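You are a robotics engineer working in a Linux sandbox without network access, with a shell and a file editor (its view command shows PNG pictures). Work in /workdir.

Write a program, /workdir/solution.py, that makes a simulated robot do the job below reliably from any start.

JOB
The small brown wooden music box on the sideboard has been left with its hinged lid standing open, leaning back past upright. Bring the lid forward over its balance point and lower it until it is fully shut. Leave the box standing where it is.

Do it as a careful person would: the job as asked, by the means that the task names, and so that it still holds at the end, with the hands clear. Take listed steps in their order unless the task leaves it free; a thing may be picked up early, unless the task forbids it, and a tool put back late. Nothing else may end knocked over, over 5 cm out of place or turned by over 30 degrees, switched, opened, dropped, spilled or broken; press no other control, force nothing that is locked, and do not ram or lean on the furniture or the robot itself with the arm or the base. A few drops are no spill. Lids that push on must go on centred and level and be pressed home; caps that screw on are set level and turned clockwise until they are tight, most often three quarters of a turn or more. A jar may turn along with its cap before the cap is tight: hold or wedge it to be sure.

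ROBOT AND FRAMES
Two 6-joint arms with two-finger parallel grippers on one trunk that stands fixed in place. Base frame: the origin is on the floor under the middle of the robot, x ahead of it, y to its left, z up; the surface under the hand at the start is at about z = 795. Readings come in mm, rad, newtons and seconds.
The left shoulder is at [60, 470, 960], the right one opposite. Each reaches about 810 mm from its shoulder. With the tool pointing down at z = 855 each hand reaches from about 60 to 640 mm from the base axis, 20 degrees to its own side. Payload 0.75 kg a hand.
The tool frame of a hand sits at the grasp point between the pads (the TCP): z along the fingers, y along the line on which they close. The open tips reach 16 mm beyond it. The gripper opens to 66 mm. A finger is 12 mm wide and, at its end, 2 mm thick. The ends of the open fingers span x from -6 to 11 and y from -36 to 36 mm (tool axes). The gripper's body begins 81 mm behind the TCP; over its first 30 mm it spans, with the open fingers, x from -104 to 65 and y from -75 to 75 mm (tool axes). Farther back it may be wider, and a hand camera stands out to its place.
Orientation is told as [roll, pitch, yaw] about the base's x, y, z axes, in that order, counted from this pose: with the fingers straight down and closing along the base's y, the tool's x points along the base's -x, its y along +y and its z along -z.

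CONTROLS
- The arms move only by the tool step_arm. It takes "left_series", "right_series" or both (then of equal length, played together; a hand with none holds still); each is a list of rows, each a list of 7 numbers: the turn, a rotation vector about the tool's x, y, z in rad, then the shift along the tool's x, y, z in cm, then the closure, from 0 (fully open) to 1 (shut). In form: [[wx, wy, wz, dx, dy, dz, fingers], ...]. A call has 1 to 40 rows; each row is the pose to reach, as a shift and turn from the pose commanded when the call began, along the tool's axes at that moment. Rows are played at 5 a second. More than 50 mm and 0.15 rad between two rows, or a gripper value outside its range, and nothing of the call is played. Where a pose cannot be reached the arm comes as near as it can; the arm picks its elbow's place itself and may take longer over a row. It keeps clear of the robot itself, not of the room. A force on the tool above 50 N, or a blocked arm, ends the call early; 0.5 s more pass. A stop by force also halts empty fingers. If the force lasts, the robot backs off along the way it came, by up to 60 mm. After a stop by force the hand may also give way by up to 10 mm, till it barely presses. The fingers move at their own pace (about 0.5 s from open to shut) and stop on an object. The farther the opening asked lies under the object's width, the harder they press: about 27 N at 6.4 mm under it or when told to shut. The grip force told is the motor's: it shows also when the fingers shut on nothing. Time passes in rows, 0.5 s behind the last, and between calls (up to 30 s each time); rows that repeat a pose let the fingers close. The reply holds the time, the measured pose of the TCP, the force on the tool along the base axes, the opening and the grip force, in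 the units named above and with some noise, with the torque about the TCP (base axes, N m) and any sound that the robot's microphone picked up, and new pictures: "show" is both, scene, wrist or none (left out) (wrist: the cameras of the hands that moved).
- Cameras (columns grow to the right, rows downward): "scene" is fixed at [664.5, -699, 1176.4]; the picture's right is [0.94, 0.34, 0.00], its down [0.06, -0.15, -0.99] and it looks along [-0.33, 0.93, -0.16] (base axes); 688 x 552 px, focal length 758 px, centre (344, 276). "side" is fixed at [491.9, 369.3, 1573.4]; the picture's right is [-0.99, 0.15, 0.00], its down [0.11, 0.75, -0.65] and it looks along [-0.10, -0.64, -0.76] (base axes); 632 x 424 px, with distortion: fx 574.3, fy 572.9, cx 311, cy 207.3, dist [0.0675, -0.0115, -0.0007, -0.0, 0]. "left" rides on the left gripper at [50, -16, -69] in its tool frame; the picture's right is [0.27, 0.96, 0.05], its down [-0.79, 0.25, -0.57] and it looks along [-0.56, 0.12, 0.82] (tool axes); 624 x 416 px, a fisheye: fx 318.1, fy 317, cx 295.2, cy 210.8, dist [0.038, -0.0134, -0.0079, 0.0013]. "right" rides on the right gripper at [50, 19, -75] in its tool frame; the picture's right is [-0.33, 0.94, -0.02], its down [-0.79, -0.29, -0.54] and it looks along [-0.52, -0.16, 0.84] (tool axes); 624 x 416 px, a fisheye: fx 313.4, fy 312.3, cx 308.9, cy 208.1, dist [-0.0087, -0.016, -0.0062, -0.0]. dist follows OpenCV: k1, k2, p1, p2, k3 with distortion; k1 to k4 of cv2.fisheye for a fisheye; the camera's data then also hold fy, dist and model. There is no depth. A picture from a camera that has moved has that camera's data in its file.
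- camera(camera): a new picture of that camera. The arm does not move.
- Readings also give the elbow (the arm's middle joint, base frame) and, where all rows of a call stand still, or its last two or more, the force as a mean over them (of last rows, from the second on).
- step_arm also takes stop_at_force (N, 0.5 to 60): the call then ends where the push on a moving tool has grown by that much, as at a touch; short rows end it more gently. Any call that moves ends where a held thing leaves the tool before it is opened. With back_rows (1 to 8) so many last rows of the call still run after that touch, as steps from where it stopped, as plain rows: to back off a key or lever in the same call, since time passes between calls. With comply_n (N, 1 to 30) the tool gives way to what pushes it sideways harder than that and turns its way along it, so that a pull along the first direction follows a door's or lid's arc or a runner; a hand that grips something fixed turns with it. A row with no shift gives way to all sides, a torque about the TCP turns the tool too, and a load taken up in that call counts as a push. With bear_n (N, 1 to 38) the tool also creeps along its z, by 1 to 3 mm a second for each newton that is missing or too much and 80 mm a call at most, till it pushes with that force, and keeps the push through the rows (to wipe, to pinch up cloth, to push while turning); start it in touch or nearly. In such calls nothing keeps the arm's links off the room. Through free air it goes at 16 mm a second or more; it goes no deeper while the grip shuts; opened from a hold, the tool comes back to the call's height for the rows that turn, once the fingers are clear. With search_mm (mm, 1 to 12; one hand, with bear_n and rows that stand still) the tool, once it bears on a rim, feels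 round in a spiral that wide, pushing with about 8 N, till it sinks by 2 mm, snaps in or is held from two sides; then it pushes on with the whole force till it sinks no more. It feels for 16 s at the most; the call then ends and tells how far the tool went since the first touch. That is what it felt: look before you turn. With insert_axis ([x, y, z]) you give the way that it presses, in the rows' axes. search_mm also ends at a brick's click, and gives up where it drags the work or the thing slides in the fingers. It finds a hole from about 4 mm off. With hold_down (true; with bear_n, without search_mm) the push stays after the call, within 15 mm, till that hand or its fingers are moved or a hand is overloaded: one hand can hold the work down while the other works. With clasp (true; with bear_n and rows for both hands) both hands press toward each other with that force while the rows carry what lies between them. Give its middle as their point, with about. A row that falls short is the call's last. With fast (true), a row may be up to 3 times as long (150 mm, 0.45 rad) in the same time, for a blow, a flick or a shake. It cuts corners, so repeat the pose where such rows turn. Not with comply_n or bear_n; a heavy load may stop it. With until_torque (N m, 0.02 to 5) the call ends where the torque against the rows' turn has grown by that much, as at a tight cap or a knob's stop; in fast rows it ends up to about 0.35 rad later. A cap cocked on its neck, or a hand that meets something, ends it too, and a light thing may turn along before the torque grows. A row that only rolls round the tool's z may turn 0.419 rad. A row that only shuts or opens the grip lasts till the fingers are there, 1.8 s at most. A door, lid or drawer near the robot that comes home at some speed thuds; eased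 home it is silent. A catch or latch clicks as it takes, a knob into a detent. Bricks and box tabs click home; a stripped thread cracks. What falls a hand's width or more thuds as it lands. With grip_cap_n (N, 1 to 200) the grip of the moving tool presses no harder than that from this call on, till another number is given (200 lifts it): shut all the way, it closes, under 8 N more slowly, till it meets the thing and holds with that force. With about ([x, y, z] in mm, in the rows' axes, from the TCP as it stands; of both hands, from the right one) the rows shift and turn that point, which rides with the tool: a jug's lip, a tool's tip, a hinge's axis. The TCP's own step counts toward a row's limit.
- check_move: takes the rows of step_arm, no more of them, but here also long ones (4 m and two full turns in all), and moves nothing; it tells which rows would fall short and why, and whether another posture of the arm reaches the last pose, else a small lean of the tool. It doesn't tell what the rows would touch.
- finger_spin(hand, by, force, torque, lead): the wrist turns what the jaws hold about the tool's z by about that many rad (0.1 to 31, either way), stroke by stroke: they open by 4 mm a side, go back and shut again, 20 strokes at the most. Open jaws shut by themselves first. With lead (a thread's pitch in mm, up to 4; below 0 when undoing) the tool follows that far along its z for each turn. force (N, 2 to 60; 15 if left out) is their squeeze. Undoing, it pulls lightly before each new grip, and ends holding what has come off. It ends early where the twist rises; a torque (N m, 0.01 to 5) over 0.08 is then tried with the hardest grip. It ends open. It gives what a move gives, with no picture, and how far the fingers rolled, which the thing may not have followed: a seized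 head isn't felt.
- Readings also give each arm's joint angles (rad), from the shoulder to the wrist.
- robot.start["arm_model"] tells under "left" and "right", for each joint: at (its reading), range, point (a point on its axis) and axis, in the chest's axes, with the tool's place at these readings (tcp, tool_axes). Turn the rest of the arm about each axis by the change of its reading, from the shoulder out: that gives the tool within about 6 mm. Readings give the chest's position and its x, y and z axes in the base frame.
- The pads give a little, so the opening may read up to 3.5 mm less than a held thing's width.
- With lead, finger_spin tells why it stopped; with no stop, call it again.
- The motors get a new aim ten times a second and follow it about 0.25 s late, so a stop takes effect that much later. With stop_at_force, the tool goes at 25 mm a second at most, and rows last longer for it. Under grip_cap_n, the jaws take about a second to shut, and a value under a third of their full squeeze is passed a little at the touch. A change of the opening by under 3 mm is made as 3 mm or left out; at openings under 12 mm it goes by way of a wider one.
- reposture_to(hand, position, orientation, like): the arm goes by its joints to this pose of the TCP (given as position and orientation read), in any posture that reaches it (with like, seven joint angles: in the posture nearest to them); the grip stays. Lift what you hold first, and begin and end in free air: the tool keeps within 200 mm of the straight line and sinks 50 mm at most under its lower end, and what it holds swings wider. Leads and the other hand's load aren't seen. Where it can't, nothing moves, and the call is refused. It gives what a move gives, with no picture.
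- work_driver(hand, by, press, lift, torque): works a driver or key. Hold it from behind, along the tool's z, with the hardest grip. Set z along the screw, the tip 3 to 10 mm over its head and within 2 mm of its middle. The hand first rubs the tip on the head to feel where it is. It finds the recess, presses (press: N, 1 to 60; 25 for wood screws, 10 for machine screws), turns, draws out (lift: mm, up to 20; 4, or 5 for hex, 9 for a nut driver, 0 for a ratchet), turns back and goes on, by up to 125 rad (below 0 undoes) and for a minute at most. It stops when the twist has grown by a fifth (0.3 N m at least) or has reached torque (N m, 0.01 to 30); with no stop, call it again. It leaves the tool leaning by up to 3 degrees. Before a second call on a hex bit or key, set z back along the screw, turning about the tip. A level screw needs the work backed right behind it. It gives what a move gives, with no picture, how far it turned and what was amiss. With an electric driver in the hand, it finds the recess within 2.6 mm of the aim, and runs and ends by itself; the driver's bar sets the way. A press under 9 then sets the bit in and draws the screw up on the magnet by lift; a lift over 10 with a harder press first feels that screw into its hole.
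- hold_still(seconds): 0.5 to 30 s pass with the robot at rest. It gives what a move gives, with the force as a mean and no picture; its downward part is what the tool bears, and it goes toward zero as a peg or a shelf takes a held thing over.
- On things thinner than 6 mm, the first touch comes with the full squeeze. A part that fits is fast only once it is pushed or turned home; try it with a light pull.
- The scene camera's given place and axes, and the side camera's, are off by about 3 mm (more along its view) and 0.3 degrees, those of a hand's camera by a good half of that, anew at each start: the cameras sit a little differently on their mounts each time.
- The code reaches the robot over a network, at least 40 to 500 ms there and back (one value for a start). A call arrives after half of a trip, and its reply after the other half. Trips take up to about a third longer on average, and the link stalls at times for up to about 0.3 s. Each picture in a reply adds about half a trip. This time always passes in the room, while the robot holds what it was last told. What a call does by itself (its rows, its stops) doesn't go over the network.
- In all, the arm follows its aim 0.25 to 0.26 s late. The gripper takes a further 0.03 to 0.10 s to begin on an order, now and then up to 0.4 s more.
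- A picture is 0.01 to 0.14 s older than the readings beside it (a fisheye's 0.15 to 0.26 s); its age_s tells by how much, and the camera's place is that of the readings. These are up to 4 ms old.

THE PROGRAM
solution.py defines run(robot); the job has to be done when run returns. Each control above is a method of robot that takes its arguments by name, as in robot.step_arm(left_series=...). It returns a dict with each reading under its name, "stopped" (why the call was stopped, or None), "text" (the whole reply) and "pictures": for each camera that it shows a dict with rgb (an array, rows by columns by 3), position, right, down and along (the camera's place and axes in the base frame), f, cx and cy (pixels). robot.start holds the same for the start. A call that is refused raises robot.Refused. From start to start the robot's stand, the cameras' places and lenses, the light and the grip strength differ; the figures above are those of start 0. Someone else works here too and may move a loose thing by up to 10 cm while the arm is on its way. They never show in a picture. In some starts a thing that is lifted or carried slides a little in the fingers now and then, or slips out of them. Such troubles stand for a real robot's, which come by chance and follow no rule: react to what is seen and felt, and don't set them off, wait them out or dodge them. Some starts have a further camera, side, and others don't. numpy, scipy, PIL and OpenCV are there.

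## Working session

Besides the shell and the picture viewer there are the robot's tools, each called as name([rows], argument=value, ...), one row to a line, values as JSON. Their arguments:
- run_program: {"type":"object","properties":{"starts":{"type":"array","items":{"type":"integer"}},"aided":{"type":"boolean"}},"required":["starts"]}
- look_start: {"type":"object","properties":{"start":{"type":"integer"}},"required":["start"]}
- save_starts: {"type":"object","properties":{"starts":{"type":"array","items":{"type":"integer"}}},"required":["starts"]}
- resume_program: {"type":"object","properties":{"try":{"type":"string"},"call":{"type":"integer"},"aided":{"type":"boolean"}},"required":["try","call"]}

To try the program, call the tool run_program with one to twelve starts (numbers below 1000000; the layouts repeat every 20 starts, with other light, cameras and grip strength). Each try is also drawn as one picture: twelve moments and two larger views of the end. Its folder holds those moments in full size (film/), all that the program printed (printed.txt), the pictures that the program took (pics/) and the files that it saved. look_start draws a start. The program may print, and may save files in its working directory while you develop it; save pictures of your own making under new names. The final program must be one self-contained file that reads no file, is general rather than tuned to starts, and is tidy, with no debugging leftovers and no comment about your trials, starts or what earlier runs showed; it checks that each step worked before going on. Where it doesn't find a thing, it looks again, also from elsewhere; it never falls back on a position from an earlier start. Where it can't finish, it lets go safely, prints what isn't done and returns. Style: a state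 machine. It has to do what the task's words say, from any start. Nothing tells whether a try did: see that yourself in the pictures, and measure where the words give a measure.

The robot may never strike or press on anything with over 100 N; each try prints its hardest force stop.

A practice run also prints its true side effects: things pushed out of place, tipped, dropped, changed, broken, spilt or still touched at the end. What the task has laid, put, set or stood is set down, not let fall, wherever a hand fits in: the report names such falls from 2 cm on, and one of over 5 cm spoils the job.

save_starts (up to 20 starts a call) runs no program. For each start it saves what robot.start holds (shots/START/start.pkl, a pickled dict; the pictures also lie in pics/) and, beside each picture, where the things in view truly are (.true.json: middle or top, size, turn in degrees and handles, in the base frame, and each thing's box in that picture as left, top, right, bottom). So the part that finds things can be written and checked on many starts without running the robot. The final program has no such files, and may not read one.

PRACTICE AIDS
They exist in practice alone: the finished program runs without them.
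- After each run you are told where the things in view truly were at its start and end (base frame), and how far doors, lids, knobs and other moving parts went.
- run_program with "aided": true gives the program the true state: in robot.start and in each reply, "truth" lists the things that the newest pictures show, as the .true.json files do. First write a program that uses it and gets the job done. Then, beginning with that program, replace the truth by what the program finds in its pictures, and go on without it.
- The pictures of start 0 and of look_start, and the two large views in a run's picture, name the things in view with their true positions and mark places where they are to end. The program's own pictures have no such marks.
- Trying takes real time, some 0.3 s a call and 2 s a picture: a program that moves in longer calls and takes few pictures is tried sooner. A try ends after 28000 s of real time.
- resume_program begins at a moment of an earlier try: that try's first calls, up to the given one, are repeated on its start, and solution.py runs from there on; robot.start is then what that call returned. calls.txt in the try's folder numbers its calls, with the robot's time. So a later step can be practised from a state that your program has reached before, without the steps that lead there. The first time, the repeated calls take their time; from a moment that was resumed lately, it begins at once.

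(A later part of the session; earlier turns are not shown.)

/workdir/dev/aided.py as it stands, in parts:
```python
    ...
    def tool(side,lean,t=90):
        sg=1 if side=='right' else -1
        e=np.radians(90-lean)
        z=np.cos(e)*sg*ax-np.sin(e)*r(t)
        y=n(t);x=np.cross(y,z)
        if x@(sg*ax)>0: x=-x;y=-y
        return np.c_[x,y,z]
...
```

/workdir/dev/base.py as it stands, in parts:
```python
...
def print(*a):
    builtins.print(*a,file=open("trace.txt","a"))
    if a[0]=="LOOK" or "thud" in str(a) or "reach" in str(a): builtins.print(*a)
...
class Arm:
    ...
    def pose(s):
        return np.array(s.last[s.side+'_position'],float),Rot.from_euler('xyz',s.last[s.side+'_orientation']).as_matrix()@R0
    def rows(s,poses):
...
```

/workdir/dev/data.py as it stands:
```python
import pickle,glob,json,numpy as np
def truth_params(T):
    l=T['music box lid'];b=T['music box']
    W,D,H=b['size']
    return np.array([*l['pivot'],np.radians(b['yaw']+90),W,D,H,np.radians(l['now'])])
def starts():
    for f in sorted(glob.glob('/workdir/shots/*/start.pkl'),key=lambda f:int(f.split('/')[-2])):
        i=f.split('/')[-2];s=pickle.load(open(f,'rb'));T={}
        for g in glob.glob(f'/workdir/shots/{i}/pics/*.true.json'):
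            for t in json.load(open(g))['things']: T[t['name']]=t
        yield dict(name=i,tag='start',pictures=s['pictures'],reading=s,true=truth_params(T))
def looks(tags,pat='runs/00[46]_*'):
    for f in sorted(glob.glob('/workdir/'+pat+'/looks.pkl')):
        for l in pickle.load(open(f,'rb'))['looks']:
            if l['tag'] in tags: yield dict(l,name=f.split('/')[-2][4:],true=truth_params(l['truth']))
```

View /tmp/m.png

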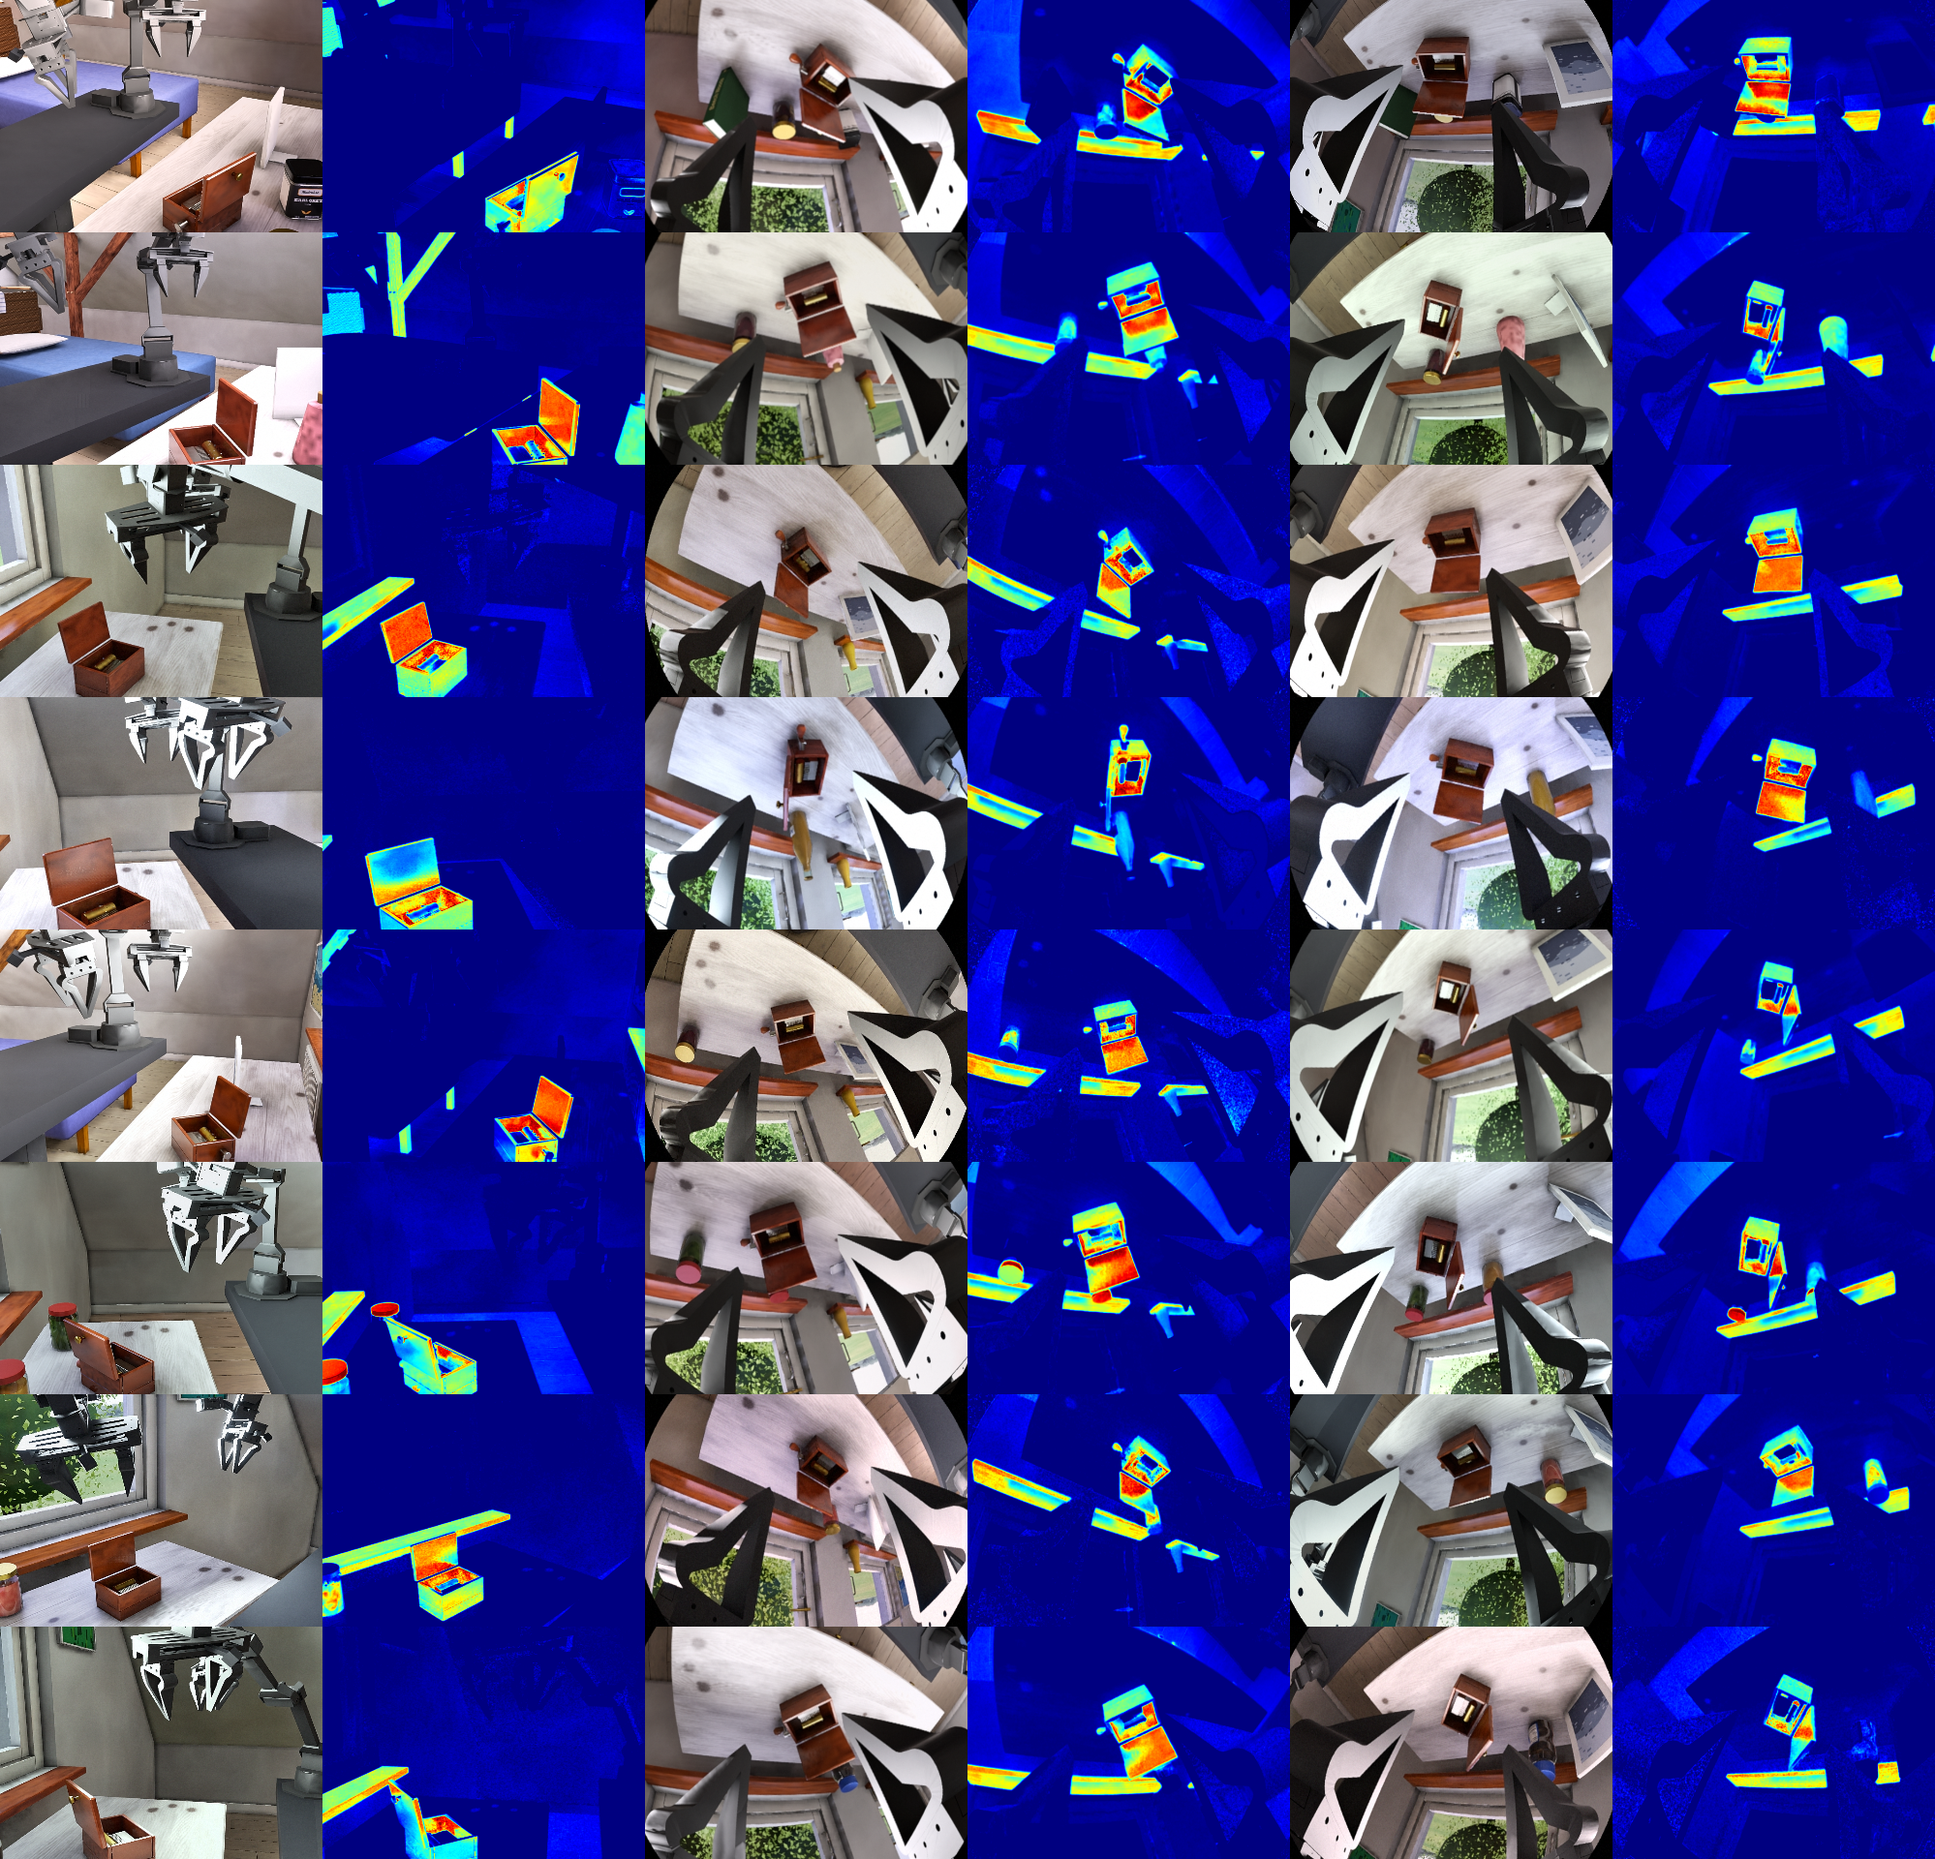

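```bash
cd /workdir; cat > dev/vision.py <<'E'
"""Shut the lid of the music box.

A model of the box is fitted to the pictures of all cameras. One hand then straddles the lid's top edge with open
fingers, and the rear finger draws the lid along its arc, eases it home and presses it lightly. The other hand watches.
"""
from dataclasses import dataclass
from enum import Enum, auto
from itertools import product
from typing import NamedTuple

import cv2
import numpy as np
from scipy import ndimage
from scipy.spatial.transform import Rotation

UP = np.array([0.0, 0.0, 1.0])
SIDES = ("left", "right")

# The hand, in tool axes (mm).
TOOL_DOWN = np.diag([-1.0, 1.0, -1.0])
FINGERTIP = np.array([2.0, 34.0, 16.0])
FINGER_HULL = np.array([[x, y, z] for xs, ys, z in (((-3, 7), (32, 37), 17), ((-28, 34), (32, 60), -50))
                        for x in xs for y in ys], float)

# The box (mm). Its size is only a first guess for the fit.
TYPICAL_SIZE = np.array([130.0, 90.0, 76.0])
LID_THICKNESS = 8.0
HINGE_GAP = 1.0
SEARCH_SPACE = np.s_[240:780:20, -460:480:20, 680:1020:20]

# How far a camera may be from where it is said to be: turn (rad) and shift (mm).
FIXED_CAMERA_SPREAD = np.repeat([np.radians(0.3), 3.0], 3)
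HAND_CAMERA_SPREAD = np.repeat([np.radians(3.0), 5.0], 3)


def unit(v):
    return v / np.linalg.norm(v, axis=-1, keepdims=True)


# ------------------------------------------------------------------------------------------------------------ the box

CUBE_CORNERS = np.array(list(product((0.0, 1.0), repeat=3)))


class Box(NamedTuple):
    """The middle of the hinge, the heading of the box's back, its size and the lid's angle (0 is shut)."""
    x: float
    y: float
    z: float
    heading: float
    width: float
    depth: float
    height: float
    angle: float

    @classmethod
    def around(cls, middle, heading, size, angle):
        box = cls(0.0, 0.0, 0.0, heading, *size, angle)
        return cls(*(middle - box.middle), *box[3:])

    @property
    def hinge(self):
        return np.array(self[:3])

    @property
    def size(self):
        return np.array(self[4:7])

    @property
    def axis(self):
        """Along the hinge, toward the left as seen from the box's front."""
        return np.array([-np.sin(self.heading), np.cos(self.heading), 0.0])

    @property
    def middle(self):
        """About the middle of the box together with its open lid."""
        return self.hinge + 0.35 * self.depth * self.spoke(0.0)

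    def spoke(self, angle):
        """From the hinge toward the free edge of a lid at that angle."""
        return np.array([-np.cos(self.heading) * np.cos(angle), -np.sin(self.heading) * np.cos(angle), np.sin(angle)])

    def outward(self, angle):
        """Out of the top face of a lid at that angle."""
        return self.spoke(angle + np.pi / 2)

    def blocks(self):
        """Body and lid, each as a corner and its three edges."""
        end, across = self.hinge - self.axis * self.width / 2, self.axis * self.width
        front, spoke = self.spoke(0.0), self.spoke(self.angle)
        body = end + HINGE_GAP * (front - UP), np.array([across, self.depth * front, -self.height * UP])
        lid = end + HINGE_GAP * spoke, np.array([across, self.depth * spoke, LID_THICKNESS * self.outward(self.angle)])
        return body, lid

    def outline(self, eye):
        """Points on the outline seen from the eye: their blocks, their places in them and their edges' directions."""
        blocks, parts, places, tangents = self.blocks(), [], [], []
        for part, (corner, edges) in enumerate(blocks):
            local_eye = np.linalg.solve(edges.T, eye - corner)
            facing = np.array([local_eye < 0, local_eye > 1])
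            for k, a, b in product(range(3), (0, 1), (0, 1)):
                i, j = (k + 1) % 3, (k + 2) % 3
                if facing[a, i] == facing[b, j]:
                    continue
                count = max(1, int(np.linalg.norm(edges[k]) / 6))
                place = np.empty((count, 3))
                place[:, i], place[:, j], place[:, k] = a, b, (np.arange(count) + 0.5) / count
                place = place[~rays_meet(eye, corner + place @ edges, *blocks[1 - part])]
                parts += [part] * len(place)
                tangents += [unit(edges[k])] * len(place)
                places.append(place)
        return np.array(parts), np.vstack(places), np.array(tangents)

    def points(self, parts, places):
        body, lid = (corner + places @ edges for corner, edges in self.blocks())
        return np.where(parts[:, None] == 0, body, lid)


def rays_meet(eye, points, corner, edges, margin=3.0):
    """Whether the lines from the eye through the points pass through a block."""
    lengths, axes = np.linalg.norm(edges, axis=1), unit(edges)
    start, way = axes @ (eye - corner), (points - eye) @ axes.T + 1e-9
    low, high = (-margin - start) / way, (lengths + margin - start) / way
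    return np.minimum(low, high).max(axis=1) < np.maximum(low, high).min(axis=1)


# ------------------------------------------------------------------------------------------------------------- seeing

def tool_pose(reading, side):
    axes = Rotation.from_euler("xyz", reading[f"{side}_orientation"]).as_matrix() @ TOOL_DOWN
    return np.array(reading[f"{side}_position"], float), axes


def sample(image, pixels):
    pixels = pixels.astype(np.float32)
    return cv2.remap(image, pixels[..., 0], pixels[..., 1], cv2.INTER_LINEAR, borderMode=cv2.BORDER_CONSTANT)


def wood_map(rgb):
    """How much each pixel looks like red-brown wood (0 to 1), once the colour cast is taken out."""
    high, low = rgb.max(axis=2), rgb.min(axis=2)
    pale = (low > 0.7 * high) & (low > 60) & (high < 250)
    if pale.any():
        cast = np.median(rgb[pale] / high[pale][:, None], axis=0)
        rgb = rgb * cast.mean() / cast
    redness = (rgb[..., 0] - rgb[..., 1]) / (rgb[..., 0] + rgb[..., 1] + 20)
    return np.clip((redness - 0.06) / 0.14, 0, 1).astype(np.float32)


class View:
    """One picture. An 'error' is a turn about the view's pivot and a shift: it takes true places to read ones."""

    def __init__(self, name, picture, reading):
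        self.name = name
        self.position = np.array(picture["position"], float)
        self.axes = np.array([picture["right"], picture["down"], picture["along"]], float)
        self.focal = np.array([picture["f"], picture.get("fy", picture["f"])])
        self.centre = np.array([picture["cx"], picture["cy"]])
        self.fisheye = picture.get("model") == "fisheye"
        self.dist = picture.get("dist", np.zeros(5))
        self.rgb = cv2.GaussianBlur(np.asarray(picture["rgb"], np.float32), (0, 0), 0.7)
        self.free = np.ones(self.rgb.shape[:2], np.float32)
        self.pivot, self.spread = self.position, FIXED_CAMERA_SPREAD
        if name in SIDES:
            self.pivot, tool = tool_pose(reading, name)
            self.spread = HAND_CAMERA_SPREAD
            for mirror in (1, -1):
                finger = self.project(self.pivot + (FINGER_HULL * [1, mirror, 1]) @ tool.T)
                cv2.fillConvexPoly(self.free, cv2.convexHull(finger.round().astype(np.int32)), 0)
        self.wood = wood_map(self.rgb) * self.free

    def eye(self, error):
        return self.pivot + (self.position - self.pivot - error[3:]) @ cv2.Rodrigues(error[:3])[0]

    def project(self, points, error=None):
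        if error is not None:
            points = self.pivot + (points - self.pivot) @ cv2.Rodrigues(error[:3])[0].T + error[3:]
        local = (points - self.position) @ self.axes.T
        off_axis = np.hypot(local[:, 0], local[:, 1])[:, None] + 1e-9
        way, angle = local[:, :2] / off_axis, np.arctan2(off_axis, local[:, 2:])
        if self.fisheye:
            radius, terms = angle, self.dist[:4]
        else:
            radius, terms = np.tan(np.minimum(angle, 1.2)), [self.dist[0], self.dist[1], self.dist[4]]
        bend = 1 + sum(k * np.minimum(radius, 1.2) ** (2 * n + 2) for n, k in enumerate(terms))
        return self.centre + self.focal * way * radius * bend

    def lump_score(self, points):
        """How much each point looks like the middle of a wooden lump of the box's size."""
        table = cv2.integral(self.wood)
        pixels = self.project(points)
        half = 0.42 * TYPICAL_SIZE[0] * self.focal[0] / np.linalg.norm(points - self.position, axis=1)

        def wood_within(reach):
            (x0, y0), (x1, y1) = (np.clip(pixels + sign * reach[:, None], 0, self.wood.shape[::-1]).astype(int).T
                                  for sign in (-1, 1))
            return table[y1, x1] - table[y0, x1] - table[y1, x0] + table[y0, x0]

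        inner = wood_within(half)
        return np.maximum(inner - (wood_within(2 * half) - inner) / 3, 0) / (2 * half) ** 2

    def align(self, box):
        """Slides the box's silhouette as far as the camera may be off. Gives the best match and its error."""
        shapes = [self.project(corner + CUBE_CORNERS @ edges) for corner, edges in box.blocks()]
        low, high = np.vstack(shapes).min(axis=0), np.vstack(shapes).max(axis=0)
        cell, rim = (high - low).max() / 40, 5
        sight = box.middle - self.position
        spread = self.focal[0] * (self.spread[0] + 12 / np.linalg.norm(sight)) / cell
        play = int(2.5 * spread) + 1
        solid = np.zeros((41 + 2 * rim, 41 + 2 * rim), np.float32)
        for shape in shapes:
            cv2.fillConvexPoly(solid, cv2.convexHull(((shape - low) / cell + rim).round().astype(np.int32)), 1)
        grown = cv2.dilate(solid, cv2.getStructuringElement(cv2.MORPH_ELLIPSE, (2 * rim + 1, 2 * rim + 1)))
        steps = (np.arange(len(solid) + 2 * play) - rim - play) * cell
        patch = sample(self.wood, low + np.dstack(np.meshgrid(steps, steps)))
        shifts = np.dstack(np.meshgrid(*[np.arange(-play, play + 1)] * 2))
        match = cv2.matchTemplate(patch, 2 * solid - grown, cv2.TM_CCORR) / solid.sum()
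        match = match - 0.02 * (shifts ** 2).sum(axis=2) / spread ** 2
        best = np.unravel_index(match.argmax(), match.shape)
        turn = np.cross(unit(sight), (shifts[best] * cell / self.focal) @ self.axes[:2])
        return match[best], np.r_[turn, np.cross(turn, self.pivot - self.position)]

    def find_edges(self, box, error, reach):
        """Seeks the wood's border across the model's outline, up to reach pixels away."""
        parts, places, tangents = box.outline(self.eye(error))
        points = box.points(parts, places)
        pixels = self.project(points, error)
        normals = unit(self.project(points + tangents, error) - pixels)[:, ::-1] * [1, -1]
        inside = self.project(box.points(parts, np.full_like(places, 0.5)), error)
        normals *= np.sign(((pixels - inside) * normals).sum(axis=1, keepdims=True))
        steps = np.arange(-reach - 4, reach + 4.1, 0.5)
        lines = pixels[:, None] + steps[:, None] * normals[:, None]
        free = ndimage.minimum_filter1d(sample(self.free, lines), 13, axis=1) > 0.99
        drop = ndimage.correlate1d(sample(self.wood, lines), np.repeat([1, 0, -1], [6, 3, 6]) / 6, axis=1)
        drop *= free & (np.abs(steps) <= reach)
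        contrast = np.linalg.norm(np.gradient(sample(self.rgb, lines), axis=1), axis=2)
        rough = (drop * (1 - 0.4 * np.abs(steps) / reach)).argmax(axis=1)
        weights = contrast ** 4 * (np.abs(steps - steps[rough, None]) <= 2) + 1e-9
        offsets = weights @ steps / weights.sum(axis=1)
        found = drop[np.arange(len(rough)), rough] > 0.3
        targets = pixels + offsets[:, None] * normals
        agreement = np.sum(found * np.exp(-(offsets / 2) ** 2)) / len(parts)
        return Edges(parts[found], places[found], targets[found], normals[found], agreement)


class Edges(NamedTuple):
    """Outline points with the pixels found for them, and the share of the outline that lies on such pixels."""
    parts: np.ndarray
    places: np.ndarray
    targets: np.ndarray
    normals: np.ndarray
    agreement: float

    def misses(self, view, values):
        pixels = view.project(Box(*values[:8]).points(self.parts, self.places), values[8:])
        return ((pixels - self.targets) * self.normals).sum(axis=1)


@dataclass
class Sighting:
    box: Box
    errors: dict
    agreement: dict
    score: float

    @property
    def sure(self):
        return sorted(self.agreement.values())[-2] > 0.45


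def refine(views, box, errors, known_size):
    """Fits the box and all cameras' errors to the outlines together."""
    size, scale_spread, shape_spread = (TYPICAL_SIZE, 0.12, 0.06) if known_size is None else (known_size, 0.01, 0.01)
    values = np.concatenate([box, *errors])
    expected = np.r_[box[:4], size, box.angle, np.zeros(6 * len(views))]
    spreads = np.concatenate([[100, 100, 100, 1], shape_spread * size, [0.3], *(view.spread for view in views)])
    covariance = np.diag(spreads ** 2)
    covariance[4:7, 4:7] += scale_spread ** 2 * np.outer(size, size)
    prior = np.linalg.inv(covariance)
    for reach in (14, 12, 10, 8, 6, 5, 4, 3):
        edges = [view.find_edges(Box(*values[:8]), error, reach)
                 for view, error in zip(views, values[8:].reshape(-1, 6))]
        for _ in range(2):
            curvature, slope = prior.copy(), prior @ (values - expected)
            for n, (view, found) in enumerate(zip(views, edges)):
                own = np.r_[:8, 8 + 6 * n:14 + 6 * n]
                misses = found.misses(view, values[own])
                rates = np.array([found.misses(view, values[own] + 1e-4 * way) - misses for way in np.eye(14)]) / 1e-4
                weighted = rates * 0.5 / (1 + (misses / (0.3 * reach)) ** 2)
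                curvature[np.ix_(own, own)] += weighted @ rates.T
                slope[own] += weighted @ misses
            values = values - np.linalg.solve(curvature, slope)
            values[4:7] = np.clip(values[4:7], 0.6 * size, 1.5 * size)
    box = Box(*values[:8])
    errors = {view.name: error for view, error in zip(views, values[8:].reshape(-1, 6))}
    agreement = {view.name: view.find_edges(box, errors[view.name], 3).agreement for view in views}
    strain = (values - expected) @ prior @ (values - expected)
    return Sighting(box, errors, agreement, sum(agreement.values()) - 0.005 * strain)


def best_fit(views, guesses, known_size=None, keep=4):
    """Refines the few guesses whose silhouettes match best, and gives the best result."""
    ranked = []
    for box in guesses:
        matches, errors = zip(*(view.align(box) for view in views))
        ranked.append((sum(matches), box, errors))
    ranked.sort(key=lambda entry: -entry[0])
    return max((refine(views, box, errors, known_size) for _, box, errors in ranked[:keep]), key=lambda s: s.score)


def search(views, angles, known_size=None):
    """Seeks the box anywhere in front of the robot, turned any way."""
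    grid = np.moveaxis(np.mgrid[SEARCH_SPACE], 0, -1).astype(float)
    lumps = sum(view.lump_score(grid.reshape(-1, 3)) for view in views).reshape(grid.shape[:3])
    peaks = lumps == ndimage.maximum_filter(lumps, 5)
    middles = grid[peaks][np.argsort(-lumps[peaks])[:5]]
    sizes = [0.92 * TYPICAL_SIZE, 1.08 * TYPICAL_SIZE] if known_size is None else [known_size]
    headings = np.radians(np.arange(-180, 180, 15))
    return best_fit(views, [Box.around(*guess) for guess in product(middles, headings, sizes, angles)], known_size)
E
cat > dev/tv.py <<'E'
import sys,time;sys.path.insert(0,'dev')
from data import *
from vision import *
np.set_printoptions(suppress=True,precision=1,linewidth=200)
def draw(views,s,S=330):
    out=[]
    for v in views:
        e=s.errors[v.name];pa,pl,_=s.box.outline(v.eye(e));px=v.project(s.box.points(pa,pl),e)
        c=(px.min(0)+px.max(0))/2;r=np.ptp(px,axis=0).max()/2+15;k=S/2/r
        im=cv2.warpAffine((v.rgb*(.6+.4*v.free[...,None])+(1-v.free[...,None])*[0,0,60]).clip(0,255).astype(np.uint8),np.array([[k,0,S/2-k*c[0]],[0,k,S/2-k*c[1]]]),(S,S))
        for p in (px-c)*k+S/2: cv2.circle(im,tuple(int(round(a)) for a in p),1,(0,255,0),-1)
        out.append(im)
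    while len(out)<4: out.append(out[0]*0)
    return np.hstack(out)
def report(l,s,dt=0,errs=False):
    d=np.array(s.box)-l['true'];d[[3,7]]=(np.degrees(d[[3,7]])+180)%360-180
    print(l['name'],l['tag'],d,'sure' if s.sure else 'UNSURE',' '.join('%s %.2f'%(k[:2],a) for k,a in s.agreement.items()),'%.2f %.1fs'%(s.score,dt),*([np.r_[np.degrees(s.errors[k][:3]),s.errors[k][3:]] for k in SIDES] if errs else []))
    return d
if __name__=='__main__':
    tag=sys.argv[1];drop=sys.argv[2:]
    ims=[];D=[]
    for l in (starts() if tag=='start' else looks([tag])):
        t=time.time();views=[View(c,p,l['reading']) for c,p in l['pictures'].items() if c not in drop]
        s=search(views,[np.radians(96)])
        D.append(report(l,s,time.time()-t,tag!='start'));ims.append(draw(views,s,245))
    print('rms',np.sqrt(np.mean(np.square(D),0)),'mean',np.mean(D,0))
    ims=ims[:16];cv2.imwrite('/tmp/m.png',np.hstack([np.vstack(ims[:8]),np.vstack(ims[8:])])[...,::-1])
E
python3 dev/tv.py survey
```

```text
start17 survey [-0.8  2.3  1.5  0.8 -1.1  0.2 -0.4  2.2] sure sc 0.74 ri 0.66 le 0.80 si 0.75 2.91 1.3s [ 0.7 -2.9 -1.7  0.2  4.8  1.2] [ 1.9 -1.7  4.5 -3.2 -0.5  2.4]
start27 survey [-1.3 -0.2  6.5  1.6 -7.1 -0.6 -3.9 -0.2] sure sc 0.37 ri 0.72 le 0.87 si 0.75 2.66 1.3s [-0.3 -0.5 -2.1 -2.9  6.8  3.2] [-2.6 -0.6  1.3 -1.7 -4.4  2.1]
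start38 survey [ 6.3 -9.7  4.2  0.8 -3.4 -0.7 -1.8 -0.2] sure sc 0.40 ri 0.73 le 0.64 si 0.75 2.46 1.3s [ 0.9 -1.5 -1.2  0.5  1.6 -0.7] [-2.5 -2.4  0.9 -3.6 -2.9  0. ]
start9 survey [ 2.3  7.9 -3.3 -0.9 -1.4  0.8 -0.2  1.6] sure sc 0.38 ri 0.67 le 0.72 si 0.83 2.54 1.2s [-4.5  3.5  0.5  1.9  1.5 -2.4] [ 0.8 -0.6 -3.9 -1.8  4.  -6.1]
start120 survey [-4.2  5.8 -3.5 -0.4 -2.9  2.4 -0.7  0.4] sure sc 0.60 ri 0.55 le 0.85 si 0.68 2.56 1.3s [ 0.  -0.6  3.2 -1.   1.8 -1. ] [-3.4 -7.2  0.7 -3.6 -2.  -5.3]
start121 survey [-0.   6.7  2.5  0.2 -1.9  3.6 -3.2 -2.6] sure sc 0.58 ri 0.63 le 0.77 si 0.84 2.76 1.2s [-2.1  1.4 -2.9 -1.2  3.5  1.4] [-2.6 -3.5  0.4  4.1  1.1 -4.9]
start122 survey [ 0.4  1.4  1.2 -1.1 -2.   6.4 -5.2 -3.4] sure sc 0.48 ri 0.82 le 0.83 si 0.75 2.82 1.2s [-3.1  0.8  3.1 -1.3  1.  -1. ] [-1.4 -2.4  2.8 -1.5 -6.6  7.6]
start124 survey [ 3.2  5.7 -2.3 -0.4 -1.4  0.7 -1.8  0.6] sure sc 0.70 ri 0.66 le 0.74 si 0.69 2.75 1.2s [-2.2  1.3  1.4  0.1  2.9  0.2] [-0.9  0.7 -3.2  1.8 -1.3 -8.9]
start125 survey [ 3.4 -5.1  2.3  0.3 -2.1  0.4 -1.   0.1] sure sc 0.50 ri 0.76 le 0.83 si 0.78 2.78 1.2s [-2.1  1.5 -1.9 -1.5  0.5 -8.8] [ 1.  -3.5  2.  -2.4 -3.1  2.8]
start126 survey [-4.6  0.5 -0.5 -0.9 -2.5  0.6 -0.3 -0.4] sure sc 0.86 ri 0.94 le 0.84 si 0.68 3.25 1.2s [-1.5 -2.3  0.1 -4.3  3.8  6. ] [-0.4 -5.   3.   3.4 -1.8 -6.9]
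start128 survey [ 3.9  0.1 -2.3  0.1 -0.2  3.3  0.4 -1.2] sure sc 0.44 ri 0.78 le 0.83 si 0.66 2.65 1.3s [-4.9  0.8 -0.2 -5.4 -1.2 -7.6] [-2.8  0.5  0.6 -1.5 -4.3 -2.2]
start131 survey [-1.6 -7.8  0.4 -0.1 -0.6  0.6 -1.3 -0.8] sure sc 0.75 ri 0.77 le 0.91 si 0.79 3.16 1.3s [-3.6  2.5  2.5 -1.5  6.  -5. ] [ 1.   4.2  0.1  1.5 -6.2  5.8]
start132 survey [-1.4  4.4  6.2  0.3 -2.4  1.3  0.3 -0.6] sure sc 0.79 ri 0.74 le 0.92 si 0.75 3.12 1.3s [  5.2  -3.5  -3.8   3.3   0.6 -11.1] [-0.  -0.3  2.5  2.3 -1.8  6.8]
start134 survey [ 0.5  4.3  1.7  0.  -4.8  5.2 -5.3 -2.9] sure sc 0.51 ri 0.57 le 0.65 si 0.64 2.29 1.3s [-1.8  0.  -3.6 -1.5  7.5  3.1] [-1.5 -3.5  1.5  2.9 -2.4 -1. ]
start136 survey [-1.5 -4.5  0.2 -0.  -3.1  0.1  2.7  1. ] sure sc 0.22 ri 0.63 le 0.72 si 0.77 2.26 1.3s [  0.3  -0.8  -1.6  -2.2   2.3 -14.3] [ 1.5  0.1  3.  -3.9 -6.3  4.7]
start139 survey [-0.1  0.2  7.3 -0.4 -2.6  0.2  0.5 -1.6] sure sc 0.58 ri 0.90 le 0.75 si 0.62 2.82 1.2s [-1.3  0.3 -2.3  0.9  5.6  2.7] [ 1.   2.2 -1.1  1.  -6.7 -4.9]
rms [2.9 5.1 3.6 0.7 2.9 2.5 2.5 1.6] mean [ 0.3  0.7  1.4 -0.  -2.5  1.5 -1.3 -0.5]
```

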